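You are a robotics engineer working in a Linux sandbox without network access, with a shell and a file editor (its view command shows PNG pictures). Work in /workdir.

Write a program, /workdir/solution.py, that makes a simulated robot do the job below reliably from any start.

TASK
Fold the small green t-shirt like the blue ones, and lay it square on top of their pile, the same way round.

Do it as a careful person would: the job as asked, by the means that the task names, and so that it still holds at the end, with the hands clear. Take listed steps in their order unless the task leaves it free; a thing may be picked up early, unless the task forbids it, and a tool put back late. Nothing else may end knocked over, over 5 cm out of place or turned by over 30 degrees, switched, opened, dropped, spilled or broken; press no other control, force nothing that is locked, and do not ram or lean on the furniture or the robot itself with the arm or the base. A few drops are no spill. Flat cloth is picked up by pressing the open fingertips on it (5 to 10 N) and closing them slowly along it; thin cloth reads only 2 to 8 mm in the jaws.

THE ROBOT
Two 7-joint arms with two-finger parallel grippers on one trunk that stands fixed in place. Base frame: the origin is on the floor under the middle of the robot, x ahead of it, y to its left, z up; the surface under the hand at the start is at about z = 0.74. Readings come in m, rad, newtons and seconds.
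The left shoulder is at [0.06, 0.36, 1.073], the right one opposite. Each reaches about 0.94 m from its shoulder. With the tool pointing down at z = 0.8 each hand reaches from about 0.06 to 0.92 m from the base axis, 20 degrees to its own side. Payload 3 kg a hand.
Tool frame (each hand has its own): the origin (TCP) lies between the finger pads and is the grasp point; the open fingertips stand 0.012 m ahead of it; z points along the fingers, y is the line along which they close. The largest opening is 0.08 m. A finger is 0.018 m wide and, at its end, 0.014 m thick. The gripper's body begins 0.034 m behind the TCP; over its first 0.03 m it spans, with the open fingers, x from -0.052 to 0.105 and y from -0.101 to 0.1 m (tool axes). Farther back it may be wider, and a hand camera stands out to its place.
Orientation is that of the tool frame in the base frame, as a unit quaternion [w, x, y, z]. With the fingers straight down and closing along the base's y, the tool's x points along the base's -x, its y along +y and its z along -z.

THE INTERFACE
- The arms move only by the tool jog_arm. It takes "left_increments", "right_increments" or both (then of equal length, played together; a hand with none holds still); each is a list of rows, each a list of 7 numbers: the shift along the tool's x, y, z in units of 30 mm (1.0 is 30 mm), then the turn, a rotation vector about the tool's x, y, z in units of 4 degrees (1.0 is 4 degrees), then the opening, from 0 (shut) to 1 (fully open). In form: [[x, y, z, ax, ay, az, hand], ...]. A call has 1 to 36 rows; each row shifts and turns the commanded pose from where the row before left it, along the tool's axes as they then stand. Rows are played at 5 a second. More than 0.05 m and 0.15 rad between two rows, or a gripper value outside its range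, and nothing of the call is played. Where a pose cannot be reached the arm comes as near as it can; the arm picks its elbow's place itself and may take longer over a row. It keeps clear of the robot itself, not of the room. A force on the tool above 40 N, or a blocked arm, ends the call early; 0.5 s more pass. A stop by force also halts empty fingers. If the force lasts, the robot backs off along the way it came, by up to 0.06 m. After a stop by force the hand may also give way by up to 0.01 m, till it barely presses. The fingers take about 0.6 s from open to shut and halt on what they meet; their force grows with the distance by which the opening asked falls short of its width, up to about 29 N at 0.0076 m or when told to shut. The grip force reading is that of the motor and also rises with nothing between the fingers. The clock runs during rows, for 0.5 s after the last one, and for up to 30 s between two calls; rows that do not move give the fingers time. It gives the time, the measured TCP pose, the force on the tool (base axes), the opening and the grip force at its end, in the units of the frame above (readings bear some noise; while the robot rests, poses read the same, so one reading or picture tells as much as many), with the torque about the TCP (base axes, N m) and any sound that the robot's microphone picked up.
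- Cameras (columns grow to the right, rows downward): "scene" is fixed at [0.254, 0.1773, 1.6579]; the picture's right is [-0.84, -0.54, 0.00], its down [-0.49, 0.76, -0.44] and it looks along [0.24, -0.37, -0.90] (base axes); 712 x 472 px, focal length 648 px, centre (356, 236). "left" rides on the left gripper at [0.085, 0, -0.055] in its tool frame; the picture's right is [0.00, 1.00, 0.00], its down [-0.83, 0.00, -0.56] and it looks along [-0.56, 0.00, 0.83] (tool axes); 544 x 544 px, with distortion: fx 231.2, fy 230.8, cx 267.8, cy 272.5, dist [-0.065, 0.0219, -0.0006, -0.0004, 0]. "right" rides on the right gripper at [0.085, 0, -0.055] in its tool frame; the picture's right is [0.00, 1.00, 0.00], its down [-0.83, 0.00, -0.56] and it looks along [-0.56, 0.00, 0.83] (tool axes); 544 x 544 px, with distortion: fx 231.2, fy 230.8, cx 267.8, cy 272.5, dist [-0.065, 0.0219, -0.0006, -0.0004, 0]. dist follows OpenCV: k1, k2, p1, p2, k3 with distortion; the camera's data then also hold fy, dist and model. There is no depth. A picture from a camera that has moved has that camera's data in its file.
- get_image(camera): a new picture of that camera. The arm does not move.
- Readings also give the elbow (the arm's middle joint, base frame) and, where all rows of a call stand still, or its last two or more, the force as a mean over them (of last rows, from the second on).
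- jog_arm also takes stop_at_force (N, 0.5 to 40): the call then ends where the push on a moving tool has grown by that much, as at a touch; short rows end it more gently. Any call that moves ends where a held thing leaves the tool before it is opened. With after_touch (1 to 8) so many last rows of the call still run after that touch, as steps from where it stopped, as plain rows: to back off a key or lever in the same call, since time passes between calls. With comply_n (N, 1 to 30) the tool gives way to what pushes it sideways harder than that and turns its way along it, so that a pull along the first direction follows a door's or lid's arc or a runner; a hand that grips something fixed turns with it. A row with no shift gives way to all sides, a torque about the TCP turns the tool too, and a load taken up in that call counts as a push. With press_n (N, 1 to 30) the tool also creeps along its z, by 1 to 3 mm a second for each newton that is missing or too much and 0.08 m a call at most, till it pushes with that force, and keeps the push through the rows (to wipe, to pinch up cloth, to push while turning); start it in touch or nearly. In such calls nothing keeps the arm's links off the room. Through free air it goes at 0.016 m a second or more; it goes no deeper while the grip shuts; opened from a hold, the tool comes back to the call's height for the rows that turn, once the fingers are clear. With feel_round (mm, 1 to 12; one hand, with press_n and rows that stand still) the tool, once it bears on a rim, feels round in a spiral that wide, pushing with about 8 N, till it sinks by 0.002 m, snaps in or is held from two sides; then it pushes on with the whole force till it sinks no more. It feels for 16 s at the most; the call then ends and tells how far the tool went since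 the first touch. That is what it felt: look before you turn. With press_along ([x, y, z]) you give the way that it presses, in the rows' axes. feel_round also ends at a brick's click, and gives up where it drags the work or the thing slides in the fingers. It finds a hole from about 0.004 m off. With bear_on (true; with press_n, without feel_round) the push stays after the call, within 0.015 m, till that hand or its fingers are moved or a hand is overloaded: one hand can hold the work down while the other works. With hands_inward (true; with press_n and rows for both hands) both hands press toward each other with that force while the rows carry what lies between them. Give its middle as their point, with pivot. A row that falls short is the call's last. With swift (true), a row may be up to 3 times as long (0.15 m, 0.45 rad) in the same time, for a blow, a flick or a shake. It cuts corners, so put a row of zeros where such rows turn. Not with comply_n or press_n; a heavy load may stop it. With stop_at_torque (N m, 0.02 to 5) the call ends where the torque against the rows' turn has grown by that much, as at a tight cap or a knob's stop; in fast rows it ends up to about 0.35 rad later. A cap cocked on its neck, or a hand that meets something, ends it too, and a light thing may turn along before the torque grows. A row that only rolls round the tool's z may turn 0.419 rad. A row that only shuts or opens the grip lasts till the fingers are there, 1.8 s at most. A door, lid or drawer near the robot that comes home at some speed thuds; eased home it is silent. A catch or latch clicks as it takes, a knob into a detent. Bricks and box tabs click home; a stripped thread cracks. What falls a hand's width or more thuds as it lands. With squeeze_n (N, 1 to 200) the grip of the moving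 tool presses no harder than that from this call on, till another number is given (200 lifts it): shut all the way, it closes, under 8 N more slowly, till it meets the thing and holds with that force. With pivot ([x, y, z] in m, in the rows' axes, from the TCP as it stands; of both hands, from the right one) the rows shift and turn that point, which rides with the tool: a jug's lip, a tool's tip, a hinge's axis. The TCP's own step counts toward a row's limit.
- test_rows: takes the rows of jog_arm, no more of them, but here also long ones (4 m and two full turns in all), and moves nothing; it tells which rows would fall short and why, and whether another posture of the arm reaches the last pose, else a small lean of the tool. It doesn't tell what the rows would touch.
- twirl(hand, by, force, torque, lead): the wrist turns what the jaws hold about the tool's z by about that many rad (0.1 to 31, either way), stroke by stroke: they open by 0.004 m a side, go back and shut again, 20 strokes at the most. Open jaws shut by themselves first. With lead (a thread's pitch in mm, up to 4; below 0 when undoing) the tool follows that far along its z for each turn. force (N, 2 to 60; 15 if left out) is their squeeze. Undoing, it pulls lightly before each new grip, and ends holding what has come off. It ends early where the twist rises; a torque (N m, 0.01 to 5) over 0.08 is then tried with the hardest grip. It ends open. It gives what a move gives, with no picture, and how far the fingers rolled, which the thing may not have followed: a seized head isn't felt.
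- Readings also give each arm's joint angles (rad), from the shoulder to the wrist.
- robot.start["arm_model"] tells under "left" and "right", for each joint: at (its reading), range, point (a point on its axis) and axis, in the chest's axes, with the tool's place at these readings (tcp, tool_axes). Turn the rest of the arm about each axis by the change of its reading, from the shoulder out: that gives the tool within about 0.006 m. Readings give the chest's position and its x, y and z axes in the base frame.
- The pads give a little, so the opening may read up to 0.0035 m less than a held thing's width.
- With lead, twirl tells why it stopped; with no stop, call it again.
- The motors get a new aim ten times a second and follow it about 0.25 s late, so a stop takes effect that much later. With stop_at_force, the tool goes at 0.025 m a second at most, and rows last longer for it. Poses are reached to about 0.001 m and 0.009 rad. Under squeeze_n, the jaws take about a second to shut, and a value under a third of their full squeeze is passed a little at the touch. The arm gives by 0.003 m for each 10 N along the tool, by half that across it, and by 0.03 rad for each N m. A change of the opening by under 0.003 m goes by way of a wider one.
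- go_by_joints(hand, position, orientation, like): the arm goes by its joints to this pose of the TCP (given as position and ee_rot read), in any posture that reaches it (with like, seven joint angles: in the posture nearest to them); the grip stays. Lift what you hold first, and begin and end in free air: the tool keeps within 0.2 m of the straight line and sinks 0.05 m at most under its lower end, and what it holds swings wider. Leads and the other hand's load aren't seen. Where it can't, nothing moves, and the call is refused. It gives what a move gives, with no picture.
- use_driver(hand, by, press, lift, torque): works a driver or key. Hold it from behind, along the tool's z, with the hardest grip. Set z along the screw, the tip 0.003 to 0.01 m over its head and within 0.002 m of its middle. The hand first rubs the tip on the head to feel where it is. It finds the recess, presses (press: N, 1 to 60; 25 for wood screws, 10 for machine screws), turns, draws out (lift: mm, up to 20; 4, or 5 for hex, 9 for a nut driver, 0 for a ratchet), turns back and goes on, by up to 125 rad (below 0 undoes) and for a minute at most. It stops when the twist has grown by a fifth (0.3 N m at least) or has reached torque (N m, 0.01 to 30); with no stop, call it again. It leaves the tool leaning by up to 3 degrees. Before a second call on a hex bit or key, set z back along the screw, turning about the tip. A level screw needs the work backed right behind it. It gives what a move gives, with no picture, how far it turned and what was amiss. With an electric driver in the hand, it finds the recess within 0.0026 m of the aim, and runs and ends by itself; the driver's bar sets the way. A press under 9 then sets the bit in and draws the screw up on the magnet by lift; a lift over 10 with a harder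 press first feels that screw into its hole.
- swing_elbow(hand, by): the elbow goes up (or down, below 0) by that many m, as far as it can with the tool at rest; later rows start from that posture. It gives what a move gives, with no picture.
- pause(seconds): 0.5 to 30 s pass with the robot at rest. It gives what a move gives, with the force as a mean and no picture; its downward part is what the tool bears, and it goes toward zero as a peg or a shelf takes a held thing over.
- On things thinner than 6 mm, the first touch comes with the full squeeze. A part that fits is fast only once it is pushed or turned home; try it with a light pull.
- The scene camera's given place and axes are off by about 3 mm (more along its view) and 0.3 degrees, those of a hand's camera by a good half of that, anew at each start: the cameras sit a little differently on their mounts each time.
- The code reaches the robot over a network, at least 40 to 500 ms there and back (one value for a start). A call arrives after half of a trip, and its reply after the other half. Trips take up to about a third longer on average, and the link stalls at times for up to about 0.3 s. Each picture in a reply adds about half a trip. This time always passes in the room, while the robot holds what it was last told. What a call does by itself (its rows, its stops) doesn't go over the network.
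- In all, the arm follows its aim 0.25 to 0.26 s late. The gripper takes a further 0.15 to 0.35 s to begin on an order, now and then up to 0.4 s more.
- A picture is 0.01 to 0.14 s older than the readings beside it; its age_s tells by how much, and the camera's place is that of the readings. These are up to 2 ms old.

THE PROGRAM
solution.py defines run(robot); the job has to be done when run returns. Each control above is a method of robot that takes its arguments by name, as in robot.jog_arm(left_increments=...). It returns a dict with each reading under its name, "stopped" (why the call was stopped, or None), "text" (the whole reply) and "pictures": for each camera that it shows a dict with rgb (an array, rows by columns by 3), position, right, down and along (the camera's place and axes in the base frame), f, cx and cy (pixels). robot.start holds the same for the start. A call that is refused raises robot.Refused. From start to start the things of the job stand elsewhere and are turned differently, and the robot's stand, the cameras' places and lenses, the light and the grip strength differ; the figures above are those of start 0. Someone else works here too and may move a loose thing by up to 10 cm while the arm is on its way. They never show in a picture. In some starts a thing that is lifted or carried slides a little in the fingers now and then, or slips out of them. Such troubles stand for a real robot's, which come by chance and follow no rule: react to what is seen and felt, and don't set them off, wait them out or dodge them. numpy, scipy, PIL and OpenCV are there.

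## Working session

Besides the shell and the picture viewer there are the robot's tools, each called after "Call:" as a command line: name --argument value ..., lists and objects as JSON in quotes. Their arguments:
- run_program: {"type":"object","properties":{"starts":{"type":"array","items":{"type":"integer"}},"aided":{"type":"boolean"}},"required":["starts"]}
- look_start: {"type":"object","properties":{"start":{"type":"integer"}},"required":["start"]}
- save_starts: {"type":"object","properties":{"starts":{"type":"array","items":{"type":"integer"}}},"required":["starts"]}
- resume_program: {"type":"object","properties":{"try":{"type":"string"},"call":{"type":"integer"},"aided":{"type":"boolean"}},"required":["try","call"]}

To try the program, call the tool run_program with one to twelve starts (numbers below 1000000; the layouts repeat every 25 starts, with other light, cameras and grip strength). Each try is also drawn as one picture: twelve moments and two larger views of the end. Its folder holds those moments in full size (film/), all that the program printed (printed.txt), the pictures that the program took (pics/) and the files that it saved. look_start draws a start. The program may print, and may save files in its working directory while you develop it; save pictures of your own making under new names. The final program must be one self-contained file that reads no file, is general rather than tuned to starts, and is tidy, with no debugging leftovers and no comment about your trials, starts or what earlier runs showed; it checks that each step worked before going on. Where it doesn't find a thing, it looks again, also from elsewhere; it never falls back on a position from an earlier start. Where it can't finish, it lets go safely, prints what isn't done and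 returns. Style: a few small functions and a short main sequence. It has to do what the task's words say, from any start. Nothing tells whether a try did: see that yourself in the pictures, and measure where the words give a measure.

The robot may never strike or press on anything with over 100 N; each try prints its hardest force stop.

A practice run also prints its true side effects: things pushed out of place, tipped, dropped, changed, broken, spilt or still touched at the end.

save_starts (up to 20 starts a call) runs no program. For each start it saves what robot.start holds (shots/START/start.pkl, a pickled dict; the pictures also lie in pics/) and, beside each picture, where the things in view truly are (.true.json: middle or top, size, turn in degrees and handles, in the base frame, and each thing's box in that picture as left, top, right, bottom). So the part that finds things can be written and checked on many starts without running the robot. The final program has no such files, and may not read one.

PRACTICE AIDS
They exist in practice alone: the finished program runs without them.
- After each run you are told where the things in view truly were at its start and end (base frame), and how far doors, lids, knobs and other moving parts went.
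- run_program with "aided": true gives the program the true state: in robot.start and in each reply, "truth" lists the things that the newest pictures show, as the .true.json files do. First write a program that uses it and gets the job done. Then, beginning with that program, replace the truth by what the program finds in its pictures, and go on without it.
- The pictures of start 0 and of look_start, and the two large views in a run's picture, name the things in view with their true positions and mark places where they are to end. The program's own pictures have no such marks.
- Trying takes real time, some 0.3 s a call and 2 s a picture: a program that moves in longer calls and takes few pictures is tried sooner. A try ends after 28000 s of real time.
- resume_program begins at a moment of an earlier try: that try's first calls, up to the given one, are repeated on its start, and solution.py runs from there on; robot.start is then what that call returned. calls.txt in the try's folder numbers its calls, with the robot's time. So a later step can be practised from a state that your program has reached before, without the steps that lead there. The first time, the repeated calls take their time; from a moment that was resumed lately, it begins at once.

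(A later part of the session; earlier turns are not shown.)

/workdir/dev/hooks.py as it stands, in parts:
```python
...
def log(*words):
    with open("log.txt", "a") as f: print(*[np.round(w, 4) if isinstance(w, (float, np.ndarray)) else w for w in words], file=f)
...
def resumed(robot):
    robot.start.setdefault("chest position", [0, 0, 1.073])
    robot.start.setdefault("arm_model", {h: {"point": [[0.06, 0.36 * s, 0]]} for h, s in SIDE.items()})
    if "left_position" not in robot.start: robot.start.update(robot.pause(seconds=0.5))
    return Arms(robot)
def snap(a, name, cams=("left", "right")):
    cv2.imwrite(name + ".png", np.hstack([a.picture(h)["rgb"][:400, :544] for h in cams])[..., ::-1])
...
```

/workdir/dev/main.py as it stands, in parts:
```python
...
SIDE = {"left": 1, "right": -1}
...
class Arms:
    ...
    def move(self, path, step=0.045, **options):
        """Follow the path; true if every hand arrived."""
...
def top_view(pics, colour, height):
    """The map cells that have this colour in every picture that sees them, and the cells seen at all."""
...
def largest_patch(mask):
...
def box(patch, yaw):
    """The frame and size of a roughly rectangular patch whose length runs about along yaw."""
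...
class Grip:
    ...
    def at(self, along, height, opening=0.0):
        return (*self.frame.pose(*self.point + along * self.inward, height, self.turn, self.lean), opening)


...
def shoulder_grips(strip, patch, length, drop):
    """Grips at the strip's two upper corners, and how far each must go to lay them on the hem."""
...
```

View /workdir/runs/018_start435/film.png

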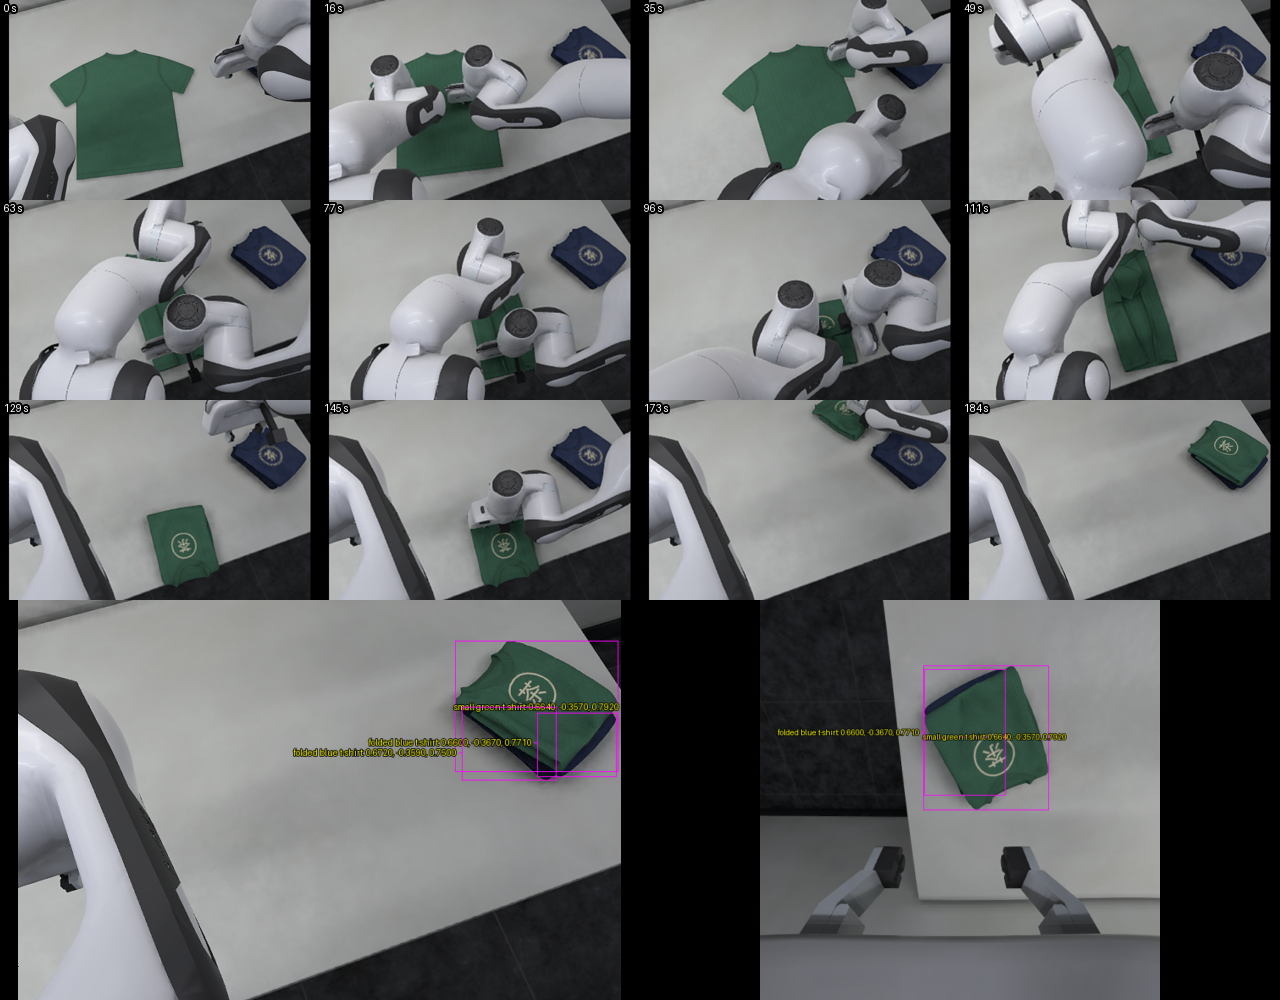

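View /workdir/runs/018_start435/film/06_96s.png

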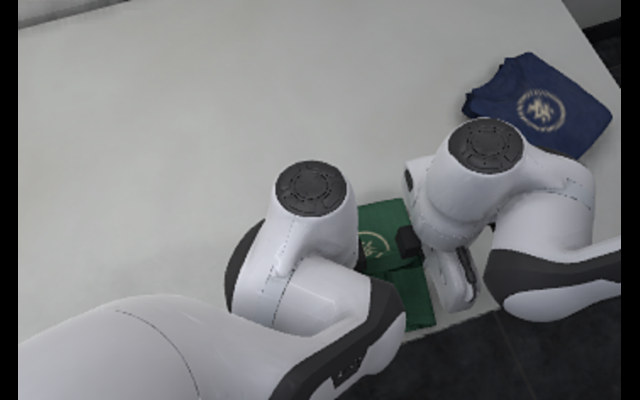

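```bash
cd /workdir && for r in runs/018_start*; do echo $r; grep -A3 "pinch:348" $r/log.txt | tail -4 | grep -E "turn_over:362|pinch:348" | cut -c1-330; done; ls dev; grep -l "force on the tool" runs/*/log.txt
```

```text
runs/018_start426
M pinch:348 t=69.6 22:34:01 | l [0.6889, 0.116, 0.7551] F[-1.8, -0.5, 7.6] o=0.0026 g=22.0 q=[0.143, 0.888, 0.244, 1.597, -0.171, 0.74, -1.171] | r [0.6816, -0.0272, 0.7566] F[-0.5, -0.4, 6.1] o=0.0024 g=20.9 q=[0.276, 0.96, 0.248, 1.456, -0.18, 0.787, -0.981]
M turn_over:362 t=73.9 22:35:47 | l [0.3056, 0.1308, 0.7842] F[0.7, -0.4, -0.3] o=0.0026 g=21.8 q=[0.284, 0.201, 0.407, 2.876, 0.005, 0.105, -0.932] | r [0.3034, -0.0148, 0.7855] F[0.8, -0.2, -0.3] o=0.0023 g=20.5 q=[0.487, 0.332, 0.387, 2.627, -0.171, 0.213, -0.51]
runs/018_start427
M pinch:348 t=69.6 22:35:38 | l [0.7207, 0.0667, 0.756] F[-1.0, 0.5, 7.1] o=0.0021 g=21.1 q=[0.206, 1.028, 0.267, 1.328, -0.211, 0.864, -1.122] | r [0.7085, -0.0911, 0.7564] F[0.0, -0.2, 6.3] o=0.0032 g=21.7 q=[0.162, 0.956, 0.267, 1.47, -0.208, 0.784, -1.051]
M turn_over:362 t=73.5 22:37:11 | l [0.3486, 0.0853, 0.7868] F[0.6, 0.4, 0.6] o=0.002 g=21.1 q=[0.272, 0.29, 0.408, 2.69, -0.133, 0.211, -0.824] | r [0.342, -0.0749, 0.7859] F[0.5, 1.1, 0.2] o=0.003 g=21.1 q=[0.302, 0.298, 0.403, 2.683, -0.157, 0.208, -0.679]
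runs/018_start431
M pinch:348 t=59.9 22:35:24 | l [0.6871, 0.1401, 0.756] F[-2.1, -1.3, 6.7] o=0.0044 g=25.6 q=[0.091, 0.86, 0.26, 1.656, -0.204, 0.703, -1.152] | r [0.6818, -0.0095, 0.7561] F[-0.8, 0.6, 6.5] o=0.003 g=25.7 q=[0.298, 0.988, 0.255, 1.405, -0.19, 0.81, -0.984]
M turn_over:362 t=63.9 22:37:18 | l [0.3072, 0.1455, 0.785] F[0.8, 0.1, 1.2] o=0.0039 g=25.0 q=[0.222, 0.187, 0.438, 2.902, 0.038, 0.093, -0.958] | r [0.3091, -0.0092, 0.788] F[1.1, 0.3, 1.2] o=0.0028 g=25.6 q=[0.469, 0.339, 0.403, 2.599, -0.159, 0.243, -0.555]
runs/018_start433
M pinch:348 t=71.1 22:35:31 | l [0.7025, 0.1177, 0.7558] F[0.2, -1.1, 7.3] o=0.0047 g=28.5 q=[0.155, 0.906, 0.223, 1.557, -0.145, 0.733, -0.958] | r [0.7318, -0.0253, 0.7562] F[-0.3, 0.7, 5.6] o=0.0022 g=28.9 q=[0.239, 1.152, 0.333, 1.103, -0.284, 0.99, -1.227]
M turn_over:362 t=75.1 22:37:10 | l [0.3318, 0.0424, 0.7871] F[0.0, -0.3, -0.2] o=0.0046 g=28.3 q=[0.412, 0.316, 0.375, 2.644, -0.136, 0.202, -0.463] | r [0.367, -0.102, 0.7852] F[0.1, 1.9, 0.3] o=0.0021 g=28.6 q=[0.173, 0.307, 0.433, 2.663, -0.243, 0.255, -0.946]
runs/018_start435
M pinch:348 t=117.0 22:47:49 | l [0.801, 0.0654, 0.757] F[-1.4, -0.1, 7.6] o=0.0022 g=24.8 q=[0.119, 1.367, 0.548, 0.782, -0.527, 1.051, -1.178] | r [0.7876, -0.0658, 0.7563] F[-0.8, -1.5, 7.4] o=0.0038 g=25.6 q=[0.108, 1.346, 0.555, 0.82, -0.513, 1.093, -0.955]
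M turn_over:362 t=121.1 22:49:44 | l [0.4128, 0.1105, 0.7859] F[-0.1, -0.5, 1.1] o=0.0022 g=24.7 q=[-0.18, 0.429, 0.656, 2.536, -0.525, 0.375, -0.742] | r [0.3981, -0.0255, 0.7889] F[0.2, 0.1, -0.1] o=0.0035 g=24.8 q=[-0.01, 0.506, 0.667, 2.416, -0.541, 0.408, -0.356]
runs/018_start436
M pinch:348 t=62.1 22:33:21 | l [0.7222, 0.0539, 0.7564] F[-2.3, -0.4, 7.1] o=0.004 g=27.9 q=[0.126, 1.072, 0.4, 1.297, -0.347, 0.88, -0.92] | r [0.7292, -0.0797, 0.7565] F[-0.1, 0.1, 6.7] o=0.0034 g=26.0 q=[0.164, 1.04, 0.298, 1.314, -0.253, 0.873, -1.159]
M turn_over:362 t=66.1 22:35:11 | l [0.3341, 0.0208, 0.7855] F[0.1, -0.3, 0.6] o=0.0033 g=27.6 q=[0.297, 0.379, 0.482, 2.571, -0.367, 0.257, -0.377] | r [0.3514, -0.1146, 0.7884] F[-0.2, 0.3, 0.0] o=0.0031 g=25.8 q=[0.168, 0.26, 0.445, 2.735, -0.138, 0.213, -0.922]
runs/018_start438
M pinch:348 t=76.7 22:36:30 | l [0.7181, 0.0677, 0.756] F[-1.9, -0.2, 6.6] o=0.0053 g=24.8 q=[0.194, 1.019, 0.278, 1.349, -0.218, 0.852, -1.117] | r [0.7066, -0.0848, 0.7565] F[0.3, 0.3, 6.2] o=0.0029 g=28.4 q=[0.122, 0.972, 0.33, 1.461, -0.283, 0.798, -1.011]
M turn_over:362 t=81.0 22:39:18 | l [0.3372, 0.0839, 0.7861] F[0.5, -1.0, -0.3] o=0.0052 g=24.5 q=[0.284, 0.283, 0.415, 2.705, -0.147, 0.213, -0.782] | r [0.334, -0.0699, 0.787] F[0.7, 0.5, 0.7] o=0.0028 g=28.4 q=[0.246, 0.3, 0.468, 2.688, -0.213, 0.211, -0.62]
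runs/018_start439
M pinch:348 t=78.7 22:37:35 | l [0.6952, 0.0726, 0.756] F[-0.5, -0.3, 7.0] o=0.0084 g=3.2 q=[0.206, 0.941, 0.248, 1.494, -0.178, 0.773, -1.03] | r [0.6958, -0.07, 0.7567] F[-1.4, 0.4, 6.5] o=0.003 g=23.9 q=[0.183, 0.953, 0.284, 1.482, -0.234, 0.785, -1.101]
M turn_over:362 t=82.7 22:39:30 | l [0.3123, 0.0565, 0.7875] F[-0.6, -0.9, 0.8] o=0.0041 g=20.5 q=[0.394, 0.281, 0.401, 2.709, -0.129, 0.185, -0.609] | r [0.3263, -0.0906, 0.7885] F[0.4, 0.4, 0.9] o=0.003 g=23.8 q=[0.267, 0.257, 0.44, 2.749, -0.129, 0.19, -0.806]
runs/018_start442
M pinch:348 t=70.7 22:34:14 | l [0.7102, 0.0637, 0.7561] F[-0.9, -0.5, 6.5] o=0.0052 g=26.7 q=[0.211, 1.002, 0.265, 1.375, -0.22, 0.846, -1.237] | r [0.6847, -0.0801, 0.7563] F[-0.5, -0.5, 7.4] o=0.0052 g=27.2 q=[0.206, 0.899, 0.232, 1.576, -0.145, 0.719, -0.923]
M turn_over:362 t=75.2 22:36:10 | l [0.3385, 0.1308, 0.7885] F[0.5, -1.2, 0.5] o=0.0052 g=25.6 q=[0.194, 0.22, 0.426, 2.794, -0.054, 0.195, -1.077] | r [0.3144, -0.0142, 0.7847] F[0.4, 1.3, -0.6] o=0.0045 g=26.0 q=[0.496, 0.342, 0.363, 2.606, -0.169, 0.216, -0.386]
runs/018_start443
M pinch:348 t=80.9 22:36:48 | l [0.7082, 0.1035, 0.7569] F[-1.0, -0.9, 7.3] o=0.0021 g=26.0 q=[0.155, 0.942, 0.253, 1.491, -0.192, 0.782, -1.115] | r [0.6988, -0.0477, 0.7561] F[-0.4, 0.8, 6.3] o=0.0037 g=24.7 q=[0.222, 0.988, 0.278, 1.414, -0.218, 0.815, -1.031]
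M turn_over:362 t=85.0 22:38:25 | l [0.3252, 0.1023, 0.7872] F[0.2, 0.0, 0.5] o=0.002 g=25.1 q=[0.281, 0.241, 0.414, 2.779, -0.082, 0.169, -0.808] | r [0.3351, -0.0484, 0.7871] F[0.7, -0.9, 0.5] o=0.0034 g=24.3 q=[0.351, 0.318, 0.41, 2.641, -0.182, 0.229, -0.646]
runs/018_start446
M pinch:348 t=88.0 22:35:49 | l [0.7007, 0.1107, 0.7563] F[-1.1, -1.0, 7.9] o=0.0051 g=23.1 q=[0.14, 0.915, 0.257, 1.548, -0.194, 0.745, -1.059] | r [0.7087, -0.0289, 0.7564] F[-1.2, 0.7, 7.4] o=0.0032 g=23.6 q=[0.239, 1.049, 0.298, 1.299, -0.234, 0.874, -1.084]
M turn_over:362 t=92.5 22:37:47 | l [0.3184, 0.0878, 0.7866] F[0.2, -0.9, 0.1] o=0.0051 g=23.3 q=[0.309, 0.253, 0.422, 2.765, -0.094, 0.164, -0.695] | r [0.3316, -0.0565, 0.7875] F[0.0, -0.6, -0.4] o=0.0031 g=23.1 q=[0.326, 0.307, 0.428, 2.66, -0.19, 0.234, -0.712]
runs/018_start447
M pinch:348 t=58.9 22:34:51 | l [0.7153, 0.1022, 0.7567] F[-0.4, 0.3, 8.3] o=0.0036 g=25.6 q=[0.133, 0.967, 0.283, 1.454, -0.22, 0.798, -1.047] | r [0.7174, -0.0411, 0.7565] F[-0.2, 1.2, 6.9] o=0.003 g=25.6 q=[0.229, 1.059, 0.293, 1.274, -0.243, 0.895, -1.101]
M turn_over:362 t=62.9 22:37:13 | l [0.3251, 0.0734, 0.7869] F[0.0, 0.4, 0.5] o=0.0036 g=26.0 q=[0.314, 0.281, 0.421, 2.719, -0.169, 0.183, -0.611] | r [0.3412, -0.0656, 0.7882] F[-0.1, -0.6, -0.5] o=0.0028 g=25.3 q=[0.293, 0.302, 0.429, 2.66, -0.185, 0.239, -0.747]
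a.png
a.py
b.png
base.py
common.py
core.py
d1.py
e1.py
e2.py
e3.py
e4.py
e5.py
e6.py
e7.py
e8.py
grid.py
hooks.py
lib.py
main.py
main_old.py
ov.py
ov0.png
ov1.png
ov2.png
reach.py
sheet.py
show.sh
sum.py
t1.py
t2.py
t3.py
t4.py
t5.py
runs/010_start215/log.txt
runs/011_start205/log.txt
runs/014_start10/log.txt
runs/018_start435/log.txt
```

```bash
cd /workdir && for r in 010_start215 011_start205 014_start10; do echo == $r; grep -B2 "force on the tool" runs/$r/log.txt | cut -c1-420; done; cat dev/reach.py | head -60; python3 - <<'E'
import pickle,glob
f=glob.glob('shots/*/start.pkl')[0]
s=pickle.load(open(f,'rb'))
print(s['arm_model']['left'])
E
```

```text
== 010_start215
M look_at_shirt:217 t=8.0 19:30:56 | l [0.5788, 0.0783, 1.1123] F[0.1, -0.9, 0.6] o=0.0602 g=0.0 q=[0.29, 0.22, 0.199, 1.651, 0.047, 1.452, 0.478] | r [0.5821, -0.2212, 1.1156] F[0.7, 0.2, 0.8] o=0.0599 g=0.1 q=[0.147, 0.068, 0.099, 1.834, 0.038, 1.435, 0.239]
M slide_into_reach:336 t=11.8 19:31:17 | l [0.5354, 0.052, 0.7581] F[0.7, 0.0, -0.2] o=0.0602 g=0.1 q=[0.459, 0.618, 0.103, 2.11, -0.131, 0.429, 0.941] | r [0.6025, -0.1796, 0.755] F[-0.2, 0.4, 2.6] o=0.0599 g=0.1 q=[0.22, 0.634, 0.091, 2.091, -0.117, 0.426, 0.127]
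FAIL slide_into_reach:336 stopped in row 9 (right hand): the force on the tool passed its limit at 40 N (the readings are from after the stop); the commanded pose is now the measured one ['stopped in row 9 (right hand): the force on the tool passed its limit at 40 N (the readings are from after the stop); the commanded pose is now the measured one']
UNFINISHED a hand did not get where it was sent (stopped in row 9 (right hand): the force on the tool passed its limit at 40 N (the readings are from after the stop); the commanded pose is now the measured one)
== 011_start205
pushed (0.728 -0.338 10.5) (0.729 -0.338 12.9) 0.2277 0.1805
M pinch_fold:470 t=98.3 20:21:33 | r [0.628, -0.3646, 0.792] F[-0.3, 0.0, 0.1] o=0.0376 g=0.7 q=[-0.145, 0.538, 0.126, 2.131, -0.127, 0.482, -1.723]
FAIL pinch_fold:470 stopped in row 16 (right hand): the force on the tool passed its limit at 40 N (the readings are from after the stop); the commanded pose is now the measured one ['stopped in row 16 (right hand): the force on the tool passed its limit at 40 N (the readings are from after the stop); the commanded pose is now the measured one']
UNFINISHED a hand did not get where it was sent (stopped in row 16 (right hand): the force on the tool passed its limit at 40 N (the readings are from after the stop); the commanded pose is now the measured one)
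== 014_start10
M come_down:621 t=30.4 20:53:02 | l [0.4286, -0.1456, 0.8568] F[-0.8, -0.9, 0.1] o=0.0332 g=0.0 q=[0.705, 0.536, 0.246, 1.925, -0.187, 0.703, 1.049] | r [0.7301, -0.2364, 0.855] F[-0.9, 1.0, 0.6] o=0.0329 g=0.2 q=[0.168, 0.667, 0.017, 1.677, -0.021, 0.796, 0.211]
M come_down:621 t=32.2 20:53:05 | l [0.4288, -0.1486, 0.7899] F[0.0, 0.3, -0.7] o=0.0332 g=0.1 q=[0.737, 0.677, 0.209, 1.887, -0.223, 0.604, 1.073] | r [0.7311, -0.2376, 0.7927] F[0.0, 1.2, 0.0] o=0.0332 g=0.0 q=[0.164, 0.787, 0.019, 1.646, -0.023, 0.71, 0.201]
FAIL come_down:621 stopped in row 4 (right hand): the force on the tool passed its limit at 40 N (the readings are from after the stop); the commanded pose is now the measured one ['stopped in row 4 (right hand): the force on the tool passed its limit at 40 N (the readings are from after the stop); the commanded pose is now the measured one']
UNFINISHED a hand did not get where it was sent (stopped in row 4 (right hand): the force on the tool passed its limit at 40 N (the readings are from after the stop); the commanded pose is now the measured one)
import pickle,json,numpy as np
for i in range(25):
    t=json.load(open(f'shots/{i}/pics/000_scene.true.json'))['things']
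    C=np.array(t[0]['corners'])[:,:2]; c=np.array(t[0]['centre'][:2])
    hem=C[np.argsort(C[:,0])[:2]]; hem=hem[np.argsort(hem[:,1])]
    W=(hem[1]-hem[0])/np.linalg.norm(hem[1]-hem[0]); U=np.array([W[1],-W[0]]); o=hem.mean(0)+0.226*U
    P=lambda u,w:o+u*U+w*W
    L=np.array([.06,.36]);R=np.array([.06,-.36]); d=lambda a,b:np.linalg.norm(a-b)
    py=np.radians(t[1]['yaw']+90); pu=np.array([np.cos(py),np.sin(py)]); pw=np.array([-pu[1],pu[0]]); pc=np.array(t[1]['centre'][:2])
    print(i,'c',o.round(3),'yaw %.0f'%np.degrees(np.arctan2(U[1],U[0])),'pyaw %.0f'%np.degrees(py),
     '| Rfold L@hem %.2f R@slv %.2f-%.2f'%(d(P(-.195,-.155),L),d(P(.08,-.23),R),d(P(.08,.06),R)),
     '| Lfold R@hem %.2f L@slv %.2f-%.2f'%(d(P(-.195,.155),R),d(P(.08,.23),L),d(P(.08,-.06),L)),
     '| half L %.2f-%.2f R %.2f-%.2f'%(d(P(-.215,.065),L),d(P(.21,.065),L),d(P(-.215,-.065),R),d(P(.21,-.065),R)),
     '| pick %.2f'%d(P(0,0),R),'| pile near %.2f right %.2f far %.2f'%(d(pc-.1*pu,R),d(pc-.08*pw,R),d(pc+.16*pu,R)), 'gap %.2f'%d(P(.11,-.26),pc))
{'at': [-0.03927, -0.08814, 0.05219, 2.26317, 0.00559, 0.96656, 0.00942], 'range': [[-2.86234, 2.86234], [-1.72788, 1.72788], [-2.86234, 2.86234], [0.10472, 3.03687], [-2.86234, 2.86234], [-0.57596, 3.12414], [-3.64774, 2.07694]], 'point': [[0.06, 0.36, 0.0], [0.06, 0.36, 0.0], [0.0322, 0.3589, 0.3148], [0.1144, 0.3578, 0.322], [0.4772, 0.3539, 0.1717], [0.4772, 0.3539, 0.1717], [0.5652, 0.3531, 0.0647]], 'axis': [[0.0, 0.0, -1.0], [-0.0392, 0.9992, 0.0], [0.0879, 0.0035, -0.9961], [0.0126, 0.9999, 0.0046], [-0.8228, 0.0078, 0.5682], [0.0095, 1.0, 0.0], [0.0001, 0.0, 1.0]], 'slides': [False, False, False, False, False, False, False], 'tcp': [0.5652, 0.3531, -0.0353], 'tool_axes': [[-1.0, 0.0, 0.0001], [0.0, 1.0, 0.0], [-0.0001, 0.0, -1.0]]}
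```

```bash
cd /workdir && cat dev/grid.py; python3 dev/grid.py 018 pushed,final 0 300 0 300 3 1.0
```

```text
import sys,glob,cv2,numpy as np,os
# grid.py run name x0 x1 y0 y1 cols scale
run,name=sys.argv[1:3]; x0,x1,y0,y1,cols=map(int,sys.argv[3:8]); k=float(sys.argv[8]); out=[]
for d in glob.glob(f'runs/{run}_*'):
    L=open(d+'/log.txt').readline(); v=int(L.split()[1]) if L.startswith('VARIANT') else int(d.split('start')[-1])
    row=[]
    for n in name.split(','):
        im=cv2.imread(f'{d}/{n}.png'); row.append(np.zeros((y1-y0,x1-x0,3),'u1') if im is None else im[y0:y1,x0:x1])
    im=cv2.resize(np.hstack(row),None,fx=k,fy=k,interpolation=cv2.INTER_AREA); cv2.putText(im,(f'V{v} ' if L.startswith('VAR') else '')+d.split('start')[-1],(3,16),0,0.55,(0,0,255),2); out.append((v,im))
ims=[im for v,im in sorted(out,key=lambda t:t[0])]
while len(ims)%cols: ims.append(ims[0]*0)
cv2.imwrite('dev/a.png',np.vstack([np.hstack(ims[i:i+cols]) for i in range(0,len(ims),cols)]))
```

View /workdir/dev/a.png

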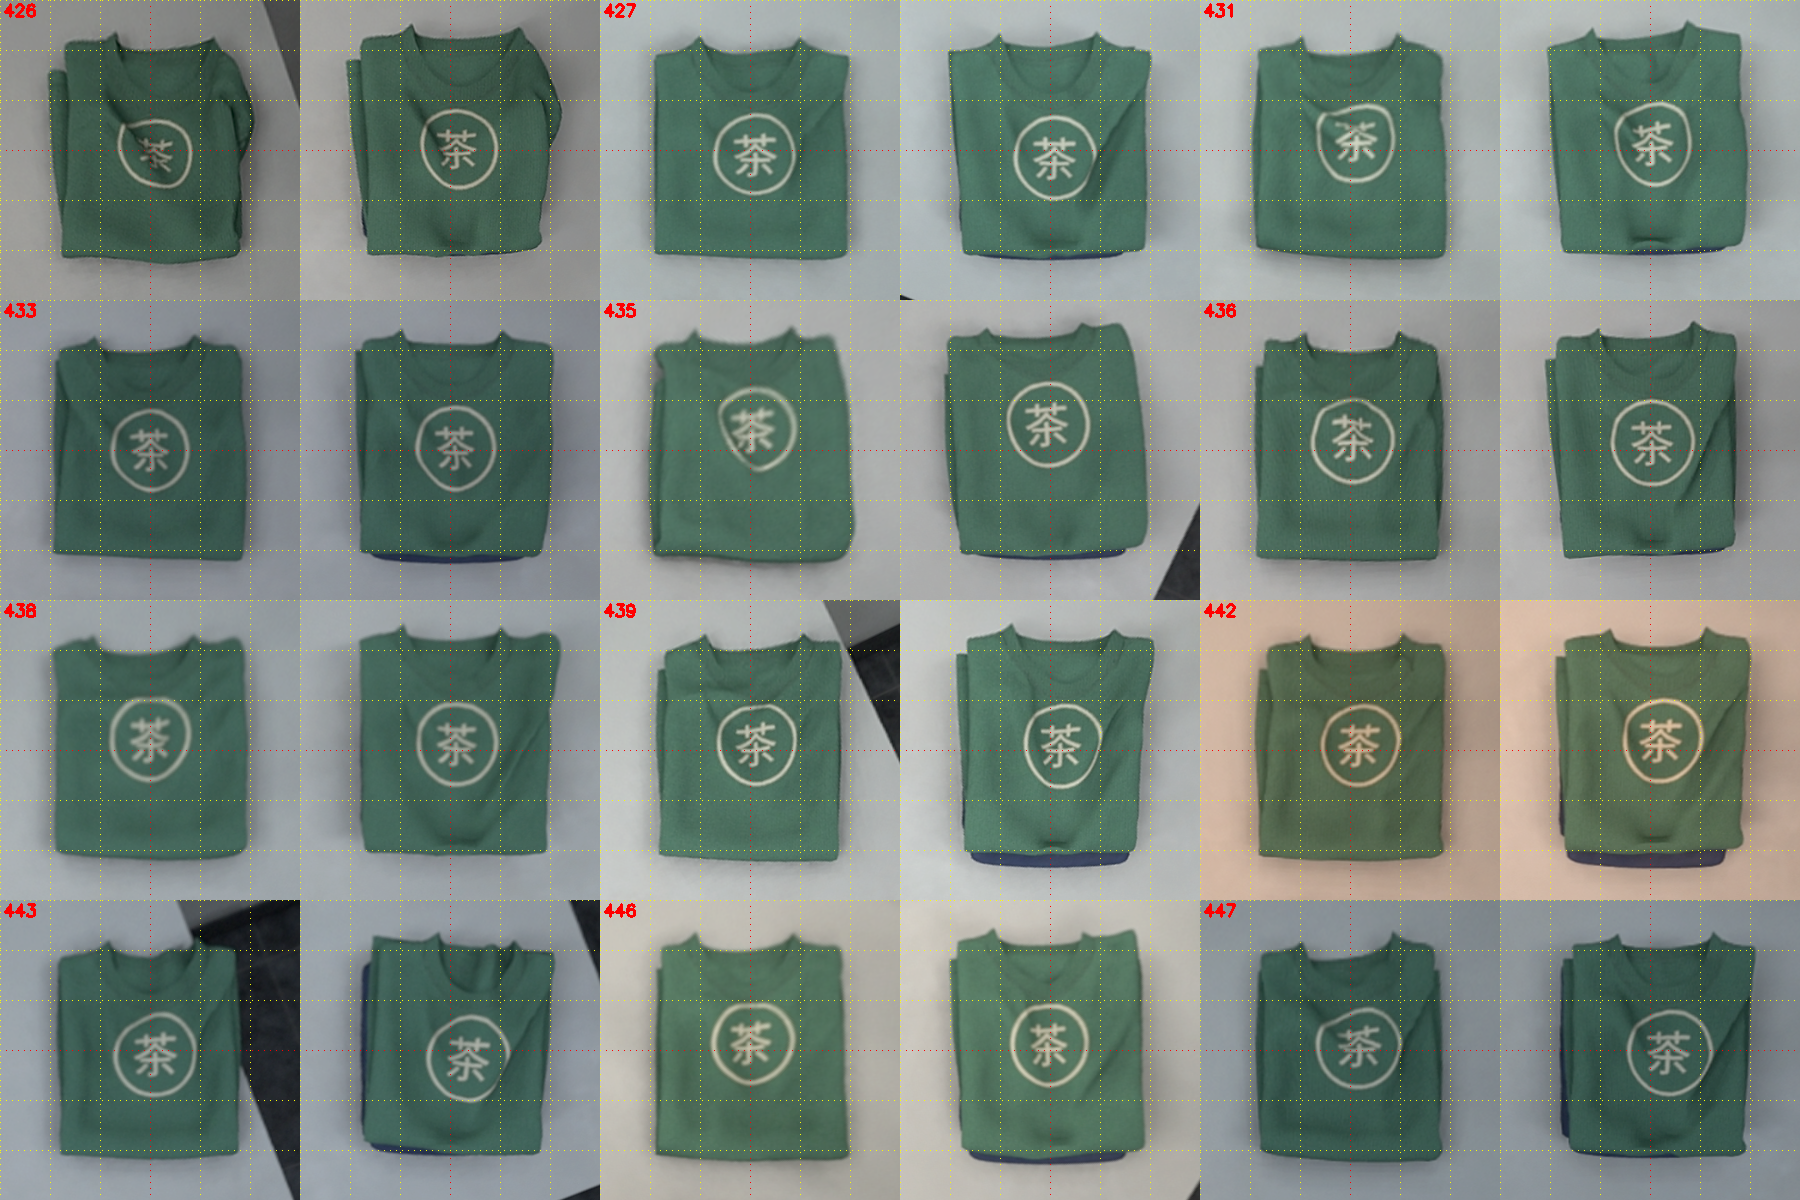

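```bash
cd /workdir && python3 - <<'E'
import cv2,numpy as np
d='runs/018_start426/'
a=[cv2.imread(d+n+'.png') for n in ('side-1','side1','packet')]
top=np.hstack([a[0][:,:600],a[1]])
p=cv2.resize(a[2],None,fx=2,fy=2); p=np.hstack([p,np.zeros((600,1800-p.shape[1],3),'u1')])
cv2.imwrite('dev/a.png',cv2.resize(np.vstack([top,p]),None,fx=.8,fy=.8,interpolation=cv2.INTER_AREA))
E
cat > dev/fk.py <<'E'
import pickle,numpy as np
from scipy.spatial.transform import Rotation as R
s=pickle.load(open('/workdir/shots/10/start.pkl','rb'))
def fk(hand,q):
    m=s['arm_model'][hand]; P=np.array(m['point']+[m['tcp']],float); A=np.array(m['axis'],float); T=np.array(m['tool_axes'],float)
    for i in range(7):
        r=R.from_rotvec(A[i]/np.linalg.norm(A[i])*(q[i]-m['at'][i]))
        P[i+1:]=P[i]+r.apply(P[i+1:]-P[i]); 
        if i<6: A[i+1:]=r.apply(A[i+1:])
        T=r.apply(T)
    return P+[0,0,1.073],A,T
if __name__=='__main__':
    np.set_printoptions(precision=3,suppress=True)
    for name,l,r in [('stop',[-0.426, 0.351, 0.913, 2.414, -0.36, 0.588, -0.89],[-0.274, 0.429, 0.894, 2.328, -0.424, 0.606, -0.534]),
      ('end2',[-0.18, 0.429, 0.656, 2.536, -0.525, 0.375, -0.742],[-0.01, 0.506, 0.667, 2.416, -0.541, 0.408, -0.356]),
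      ('426',[0.284, 0.201, 0.407, 2.876, 0.005, 0.105, -0.932],[0.487, 0.332, 0.387, 2.627, -0.171, 0.213, -0.51])]:
        print(name)
        for h,q in (('left',l),('right',r)):
            P,A,T=fk(h,q); print(h,'elbow',P[3],'wrist',P[4],'j7',P[6],'tcp',P[7],'z',T[2],'x',T[0],'j6axis',A[5])
E
python3 dev/fk.py
```

```text
stop
left elbow [0.229 0.365 1.352] wrist [0.426 0.179 1.068] j7 [0.48  0.112 0.959] tcp [0.472 0.107 0.86 ] z [-0.079 -0.049 -0.996] x [ 0.088  0.995 -0.056] j6axis [ 0.694  0.715 -0.09 ]
right elbow [ 0.249 -0.346  1.339] wrist [ 0.423 -0.123  1.066] j7 [ 0.467 -0.046  0.96 ] tcp [ 0.459 -0.039  0.861] z [-0.074  0.063 -0.995] x [-0.102 -0.993 -0.056] j6axis [-0.802  0.59   0.097]
end2
left elbow [0.257 0.345 1.333] wrist [0.381 0.19  0.994] j7 [0.423 0.115 0.886] tcp [0.414 0.111 0.786] z [-0.093 -0.036 -0.995] x [ 0.109  0.993 -0.046] j6axis [ 0.803  0.588 -0.096]
right elbow [ 0.27  -0.311  1.318] wrist [ 0.377 -0.116  0.994] j7 [ 0.407 -0.031  0.889] tcp [ 0.398 -0.025  0.789] z [-0.087  0.06  -0.994] x [-0.11  -0.993 -0.05 ] j6axis [-0.89   0.444  0.105]
426
left elbow [0.183 0.29  1.368] wrist [0.252 0.196 0.993] j7 [0.313 0.135 0.884] tcp [0.306 0.131 0.784] z [-0.069 -0.046 -0.997] x [ 0.039  0.998 -0.049] j6axis [ 0.626  0.776 -0.079]
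right elbow [ 0.2   -0.25   1.347] wrist [ 0.271 -0.101  0.99 ] j7 [ 0.31  -0.021  0.885] tcp [ 0.303 -0.015  0.785] z [-0.069  0.054 -0.996] x [-0.04  -0.998 -0.051] j6axis [-0.85   0.519  0.087]
```

View /workdir/dev/a.png

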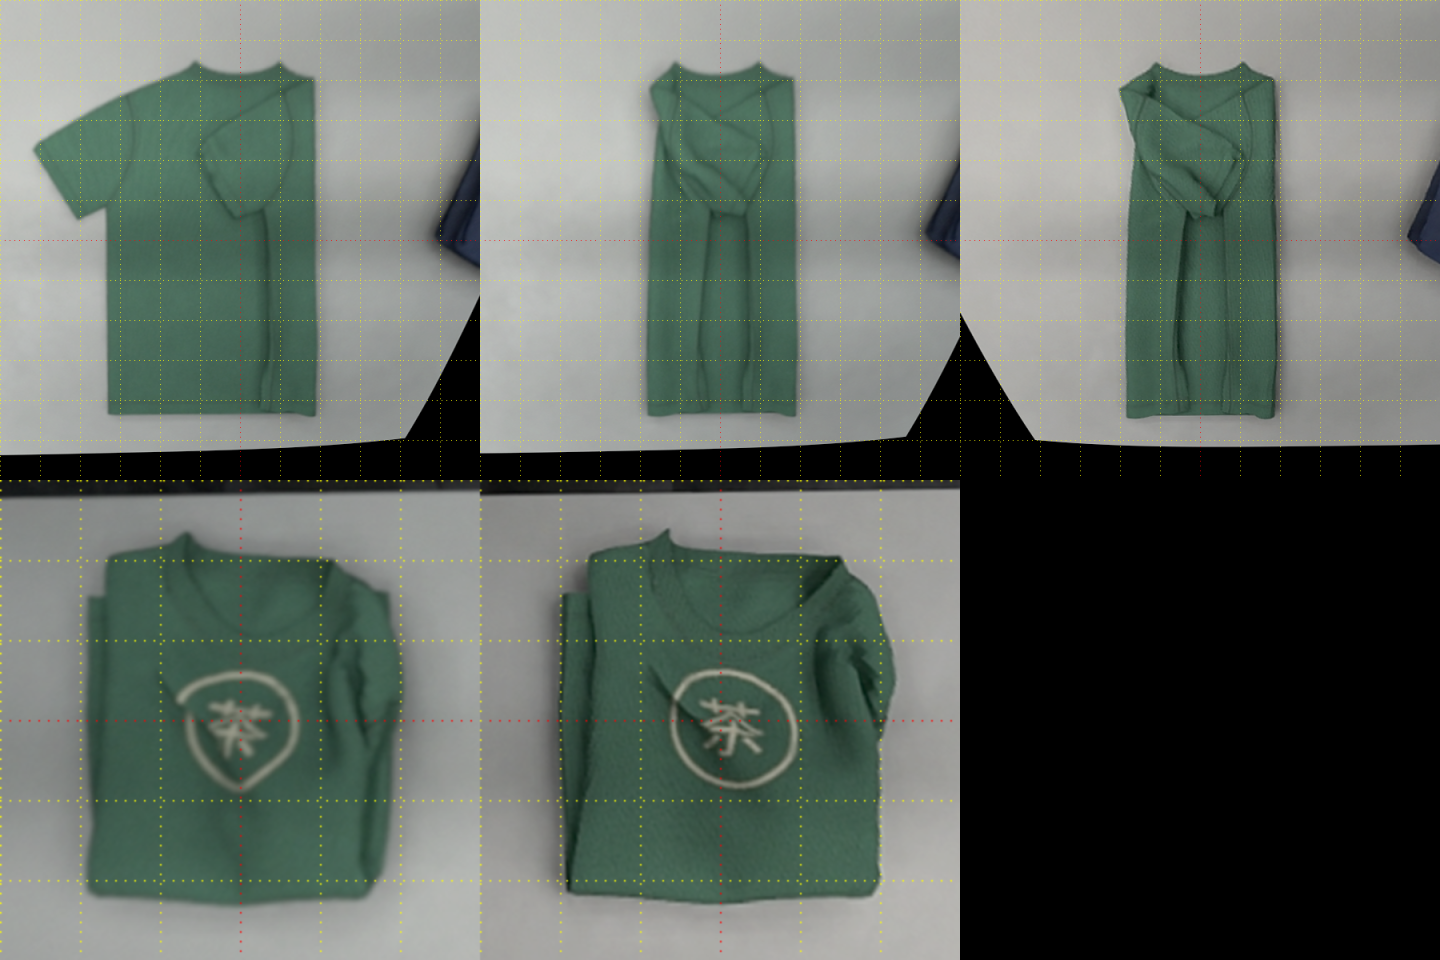

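```bash
cd /workdir && cat dev/common.py | head -40; cat runs/018_start435/pics/048_left.json; cat dev/e8.py | head -60
```

```text
class Grip:
    def __init__(s,frame,edge,inward,bite,gap=0.006,turn=0.0,lean_u=0.0,lean_w=0.0):
        s.frame,s.edge,s.inward,s.bite,s.opening,s.turn,s.lean=frame,np.array(edge,float),np.array(inward,float),bite,bite+gap,turn,np.array([lean_u,lean_w])
        s.mid=bite-s.opening/2
    def pose(s,along,height,tilt=0.0):
        return s.frame.pose(*(s.edge+along*s.inward),height,s.turn,*(s.lean+tilt*s.inward))
def pinch(a,grips,via,slide=0,floor=0.003,force=7,single=False):
    ok=a.move(via+[{h:(*g.pose(g.mid,z),g.opening) for h,g in grips.items()} for z in(0.07,floor+0.003)]); a.show('over')
    if not ok: raise SystemExit
    n=1 if single else 5; path=[]
    for k in range(-3,n+(0 if single else 2)):
        stop={}
        for h,g in grips.items():
            p,r=a.pose(h)
            stop[h]=(p+np.append(g.inward@g.frame.axes,0)*slide*(g.opening/2-0.002)*np.clip((k+0.5)/n,0,1)+[0,0,-0.0002*(k+4)*(not single)],r,g.opening*(1-np.clip((k+1)/n,0,1)))
        path.append(stop)
    a.move(path,press_n=force,**({'squeeze_n':25} if single else {})); a.show('pinched')
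def release(a,poses,opening,on,rise=0.0):
    a.move([{h:(*p(0,0),opening) for h,p in poses.items()}]+[{h:p(d,z) for h,p in poses.items()} for d,z in((0.25*on,0),(0.5*on,0.3*rise),(on,rise),(on+0.005,0.08))]); a.show('released')
def fold(a,grips,spans,land,rel,k=0.8):
    up,opening,on,rise=rel
    def at(th):
        return {h:g.pose(g.mid+spans[h]*(1-np.cos(th))/2,0.003+(land[h]+up)*th/np.pi+k*spans[h]/2*np.sin(th)*(1-0.3*th/np.pi)) for h,g in grips.items()}
    N=12
    ok=a.move([at(np.pi*i/N) for i in range(1,N+1)],step=0.045); a.show('down')
    if not ok: raise SystemExit
    release(a,{h:(lambda d,z,g=g,h=h:g.pose(g.mid+spans[h]+d,0.003+land[h]+up+z)) for h,g in grips.items()},opening,on,rise)
def look(a,c,via=[],z=0.743):
    ok=a.move(via+[{'left':(*look_pose(c+[0,0.15]),0.06),'right':(*look_pose(c-[0,0.15]),0.06)}]); a.show('look')
    if not ok: raise SystemExit
    pics=[a.picture(h) for h in HANDS]
    return pics,largest_patch(top_view(pics,'green',z)[0])
def truth(a):
    t=[t for t in a.robot.get_image(camera='right')['truth'] if 'green' in t['name']]
    if t: log('top_z',t[0]['top_z'],t[0]['centre'][2])
def true_pile(robot):
    pile=max([t for t in robot.start['truth'] if 'blue' in t['name']],key=lambda t:t['centre'][2]); return Frame(pile['centre'][:2],np.radians(pile['yaw']+90))
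def sides(a,rel,single=False,bite=0.027):
    c=np.array(a.robot.start['truth'][0]['centre'][:2])
    pics,patch=look(a,c); f,e=flat_shirt(patch); T=f.local(outline(patch))
{"position": [0.5987, 0.2026, 1.1844], "right": [-0.0015, 1.0, 0.0024], "down": [0.9185, 0.0004, 0.3956], "along": [0.3956, 0.0028, -0.9184], "f": 231.2, "cx": 267.8, "cy": 272.5, "fy": 230.8, "dist": [-0.065, 0.0219, -0.0006, -0.0004, 0], "model": "radial", "age_s": 0.045}

def fold_collar(a, strip, patch, length):
    u, w = strip.local(MAP[patch]).T
    edges = {h: u[np.abs(w - 0.066 * s) < 0.004].max() for h, s in SIDE.items()}
    grips = {h: Grip(strip, (edges[h], 0.066 * s), (-1, 0), 0.033, turn=-s * np.pi / 2, lean=(0, 0.1 * s)) for h, s in SIDE.items()}
    pinch(a, grips, 0.008)
    turn_over(a, grips, {h: 2 * (edges[h] - 0.033) + 0.022 for h in SIDE}, 0.035)
    return box(find_shirt(a, strip.world([-0.08, 0]), 0.012), strip.yaw + np.pi)
def bring_round(a, packet, L, pile):
    spot = packet.world([0.05 - L / 2, 0]); R = pile.length / 2 + 0.07 + 0.05
    first = np.arctan2(*pile.local(spot)[::-1]); start = (packet.yaw - pile.yaw - first + np.pi) % (2 * np.pi) - np.pi + first
    entry = pile.world([R * np.cos(first), R * np.sin(first)])
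    way = [Frame(spot + (entry - spot) * k, pile.yaw + start + (first - start) * k) for k in np.linspace(0, 1, 5)]
    way += [Frame(pile.world([R * np.cos(t), R * np.sin(t)]), pile.yaw + t) for t in np.linspace(first, 0, 10)[1:]]
    a.go([{"right": (*Frame(spot, way[0].yaw * k).pose(0, 0, z), 0.08)} for k, z in ((0.5, 0.2), (1, 0.06))] + [{"right": way[0].pose(0, 0, z)} for z in (0.035, 0.022, 0.014)])
    a.move([{"right": way[0].pose(0, 0, 0.014)}] * 5 + [{"right": f.pose(0, 0, 0.014)} for f in way[1:]], step=0.025, press_n=4)
    a.go([{"right": way[-1].pose(0, 0, 0.1)}])
    return Frame(way[-1].world([L / 2 - 0.05, 0]), pile.yaw)
def pinch_fold(a, packet, length, bite=0.025, turn=np.pi / 2):
    grip = Grip(packet, (-length / 2, 0), (1, 0), bite, 0.012, turn)
    a.go([{"right": (*grip.pose(0, z), grip.opening)} for z in (0.1, 0.03, 0.02)])
    position, rot = a.pose("right")
    inward = np.append(packet.axes[0], 0) * (grip.opening / 2 - 0.002)
    a.move([{"right": (position + inward * np.clip((k + 0.5) / 5, 0, 1) - [0, 0, 0.0002 * (k + 4)], rot,
                          grip.opening * (1 - np.clip((k + 1) / 5, 0, 1)))} for k in range(-4, 7)], press_n=9)
    return packet.world([-length / 2 + bite, 0])
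def run(robot):
    a = resumed(robot)
    pile = Frame((0.481, -0.384), np.radians(10.5)); pile.length, pile.width, pile.height = 0.217, 0.175, 0.037
    try:
        patch = find_shirt(a, np.array([0.51, 0.05])); strip, L, W = box(patch, 0.2); log("strip", fr(strip), L, W)
        packet, L, W = fold_collar(a, strip, patch, L); log("packet", fr(packet), L, W); debug_view("packet", LAST["pics"], packet, 0.015, 0.15)
        a.go([{"left": viewpoint(np.array([0.45, 0.4]))}])
        goal = bring_round(a, packet, L, pile)
        a.go([{"right": viewpoint(goal.world([-0.05, 0]), 0.3)}]); pics = [a.picture("right")]
        packet, L, W = box(largest_patch(top_view(pics, "green", 0.012)[0]), goal.yaw); log("pushed", fr(goal), fr(packet), L, W)
        debug_view("pushed", pics, packet, 0.015, 0.15)
        u0, w0 = pile.local(pinch_fold(a, packet, L))
        H = 0.085; far = pile.length / 2; end = -far + 0.012
        a.go([{"right": pile.pose(u, 0, z, np.pi / 2)} for u, z in [(u0 - 0.01, 0.04), (u0 - 0.04, H), (far - 0.03, H)]], step=0.025); snap(a, "s0", ("right", "right"))
        a.go([{"right": pile.pose(u, 0, z, np.pi / 2)} for u, z in [(0, 0.07), (end, pile.height + 0.02)]], step=0.025)
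        a.go([{"right": (*pile.pose(end - on, 0, pile.height + 0.02 + up, np.pi / 2), 0.04)} for on, up in ((0, 0), (0.005, 0), (0.01, 0.005), (0.02, 0.015), (0.02, 0.08))])
        debug_view("final", look_at_pile(a, pile.origin), pile, pile.height + 0.02, 0.15); truth(a)
    except Unfinished as e: log("UNFINISHED", e)
```

```bash
cd /workdir && cat > dev/e9.py <<'E'

import json
def load(name):
    d = json.load(open(f"/workdir/runs/018_start435/pics/{name}.json")); d["rgb"] = cv2.imread(f"/workdir/runs/018_start435/pics/{name}.png")[..., ::-1].copy()
    return {k: np.array(v) if isinstance(v, list) else v for k, v in d.items()}
def setup():
    patch = largest_patch(top_view([load("048_left"), load("049_right")], "green", 0.003)[0])
    strip = box(patch, 0.0)
    return shoulder_grips(strip, patch, 0.439, 0.0035)
def run(robot):
    a = resumed(robot); a.opening = {h: 0 for h in SIDE}
    grips, spans = setup(); log(spans)
    def arc(share):
        angle = np.pi * share
        rise = 0.4 * np.sin(angle) * (1 - 0.3 * share)
        return {hand: grip.at(spans[hand] * (1 - np.cos(angle)) / 2, 0.003 + 0.035 * share + rise * spans[hand])
                for hand, grip in grips.items()}
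    ok = a.move([arc(share) for share in np.linspace(0, 1, 13)[1:]]); log(a.state["text"]); snap(a, "stop")
E
cat dev/main.py dev/hooks.py dev/e9.py > solution.py; python3 -c "
import solution as s
g,sp=s.setup(); print(sp, {h:x.at(0,0.003)[0] for h,x in g.items()})"; rm -f log.txt
```

```text
{'left': np.float64(0.37334057633269324), 'right': np.float64(0.3749624565358597)} {'left': array([0.82284853, 0.13482673, 0.75495563]), 'right': array([ 0.82487741, -0.00857427,  0.75495563])}
```

Call:
resume_program --try "018_start435" --call 56

```text
start 435: the program ran to its end; ended at 94 s after 3 calls; force stops 0; side effects: shop tee is still touched; picture: runs/019_start435/film.png
truly, at the start (base frame, m): small green t-shirt middle [0.66, 0.181, 0.742]; folded blue t-shirt middle [0.666, -0.364, 0.771], turned -65.0 degrees; folded blue t-shirt middle [0.673, -0.359, 0.75], turned -67.0 degrees
truly, at the end (base frame, m): small green t-shirt middle [0.519, 0.053, 0.754]; folded blue t-shirt middle [0.673, -0.359, 0.75], turned -67.0 degrees; folded blue t-shirt middle [0.666, -0.364, 0.771], turned -65.0 degrees
```

```bash
cd /workdir && sed -i 's/048_left/062_left/; s/049_right/063_right/' dev/e9.py && cat dev/main.py dev/hooks.py dev/e9.py > solution.py; python3 -c "
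import solution as s
g,sp=s.setup(); print(sp, {h:x.at(0,0.003)[0] for h,x in g.items()})"; rm -f log.txt; cat runs/019_start435/log.txt | cut -c1-400
```

```text
{'left': np.float64(0.37655839667113444), 'right': np.float64(0.3786113465187781)} {'left': array([0.79119914, 0.07634011, 0.75495563]), 'right': array([ 0.77846753, -0.06940773,  0.75495563])}
{'left': np.float64(0.37334057633269324), 'right': np.float64(0.3749624565358597)}
M run:661 t=94.1 23:16:19 | l [0.4478, 0.1326, 0.7873] F[-0.3, -0.7, 0.1] o=0.0037 g=25.7 q=[-0.272, 0.464, 0.667, 2.487, -0.585, 0.389, -0.658] | r [0.4463, -0.0122, 0.7867] F[0.7, -0.7, 0.6] o=0.0026 g=23.3 q=[-0.047, 0.62, 0.691, 2.253, -0.641, 0.518, -0.447]
t: 94.1
left_position: [0.4478, 0.1326, 0.7873]
left_ee_rot: [-0.007, 0.703, 0.71, -0.042]
left_force: [-0.3, -0.7, 0.1]
left_wrist_torque: [-0.02, -0.06, -0.01]
left_opening: 0.0037
left_grasp_force: 25.7
left_joint angles: [-0.272, 0.464, 0.667, 2.487, -0.585, 0.389, -0.658]
left_elbow: [0.2641, 0.3638, 1.3286]
right_position: [0.4463, -0.0122, 0.7867]
right_ee_rot: [0.009, 0.71, -0.703, -0.042]
right_force: [0.7, -0.7, 0.6]
right_wrist_torque: [0.03, -0.02, -0.02]
right_opening: 0.0026
right_grasp_force: 23.3
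right_joint angles: [-0.047, 0.62, 0.691, 2.253, -0.641, 0.518, -0.447]
right_elbow: [0.2997, -0.318, 1.2947]
left joints allow a turn about the tool's z of: [3.316, -3.665]
right joints allow a turn about the tool's z of: [3.665, -3.491]
chest position: [-0.0002, 0.0002, 1.073]
chest axes: [[1.0, 0.0, 0.0001], [0.0, 1.0, 0.0], [-0.0001, 0.0, 1.0]]
```

Call:
resume_program --try "018_start435" --call 56

```text
start 435: the program ran to its end; ended at 94 s after 3 calls; force stops 0; side effects: shop tee is still touched; picture: runs/020_start435/film.png
truly, at the start (base frame, m): small green t-shirt middle [0.66, 0.181, 0.742]; folded blue t-shirt middle [0.666, -0.364, 0.771], turned -65.0 degrees; folded blue t-shirt middle [0.673, -0.359, 0.75], turned -67.0 degrees
truly, at the end (base frame, m): small green t-shirt middle [0.48, 0.035, 0.753]; folded blue t-shirt middle [0.673, -0.359, 0.75], turned -67.0 degrees; folded blue t-shirt middle [0.666, -0.364, 0.771], turned -65.0 degrees
```

```bash
cd /workdir; head -3 runs/020_start435/log.txt | cut -c1-400; cat runs/020_start435/calls.txt | tail -8
```

```text
{'left': np.float64(0.37655839667113444), 'right': np.float64(0.3786113465187781)}
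M run:661 t=93.5 23:25:44 | l [0.4146, 0.1111, 0.7859] F[-0.7, -0.7, 0.3] o=0.0037 g=25.6 q=[-0.227, 0.447, 0.688, 2.536, -0.62, 0.367, -0.653] | r [0.3991, -0.0338, 0.7846] F[0.6, -0.6, 0.5] o=0.0027 g=23.6 q=[-0.038, 0.517, 0.668, 2.428, -0.63, 0.391, -0.312]
t: 93.5
52 86.8 s jog_arm
53 86.9 s get_image
54 87.0 s get_image
55 88.9 s jog_arm
56 89.3 s jog_arm
57 93.5 s jog_arm
58 93.6 s get_image
59 93.8 s get_image
```

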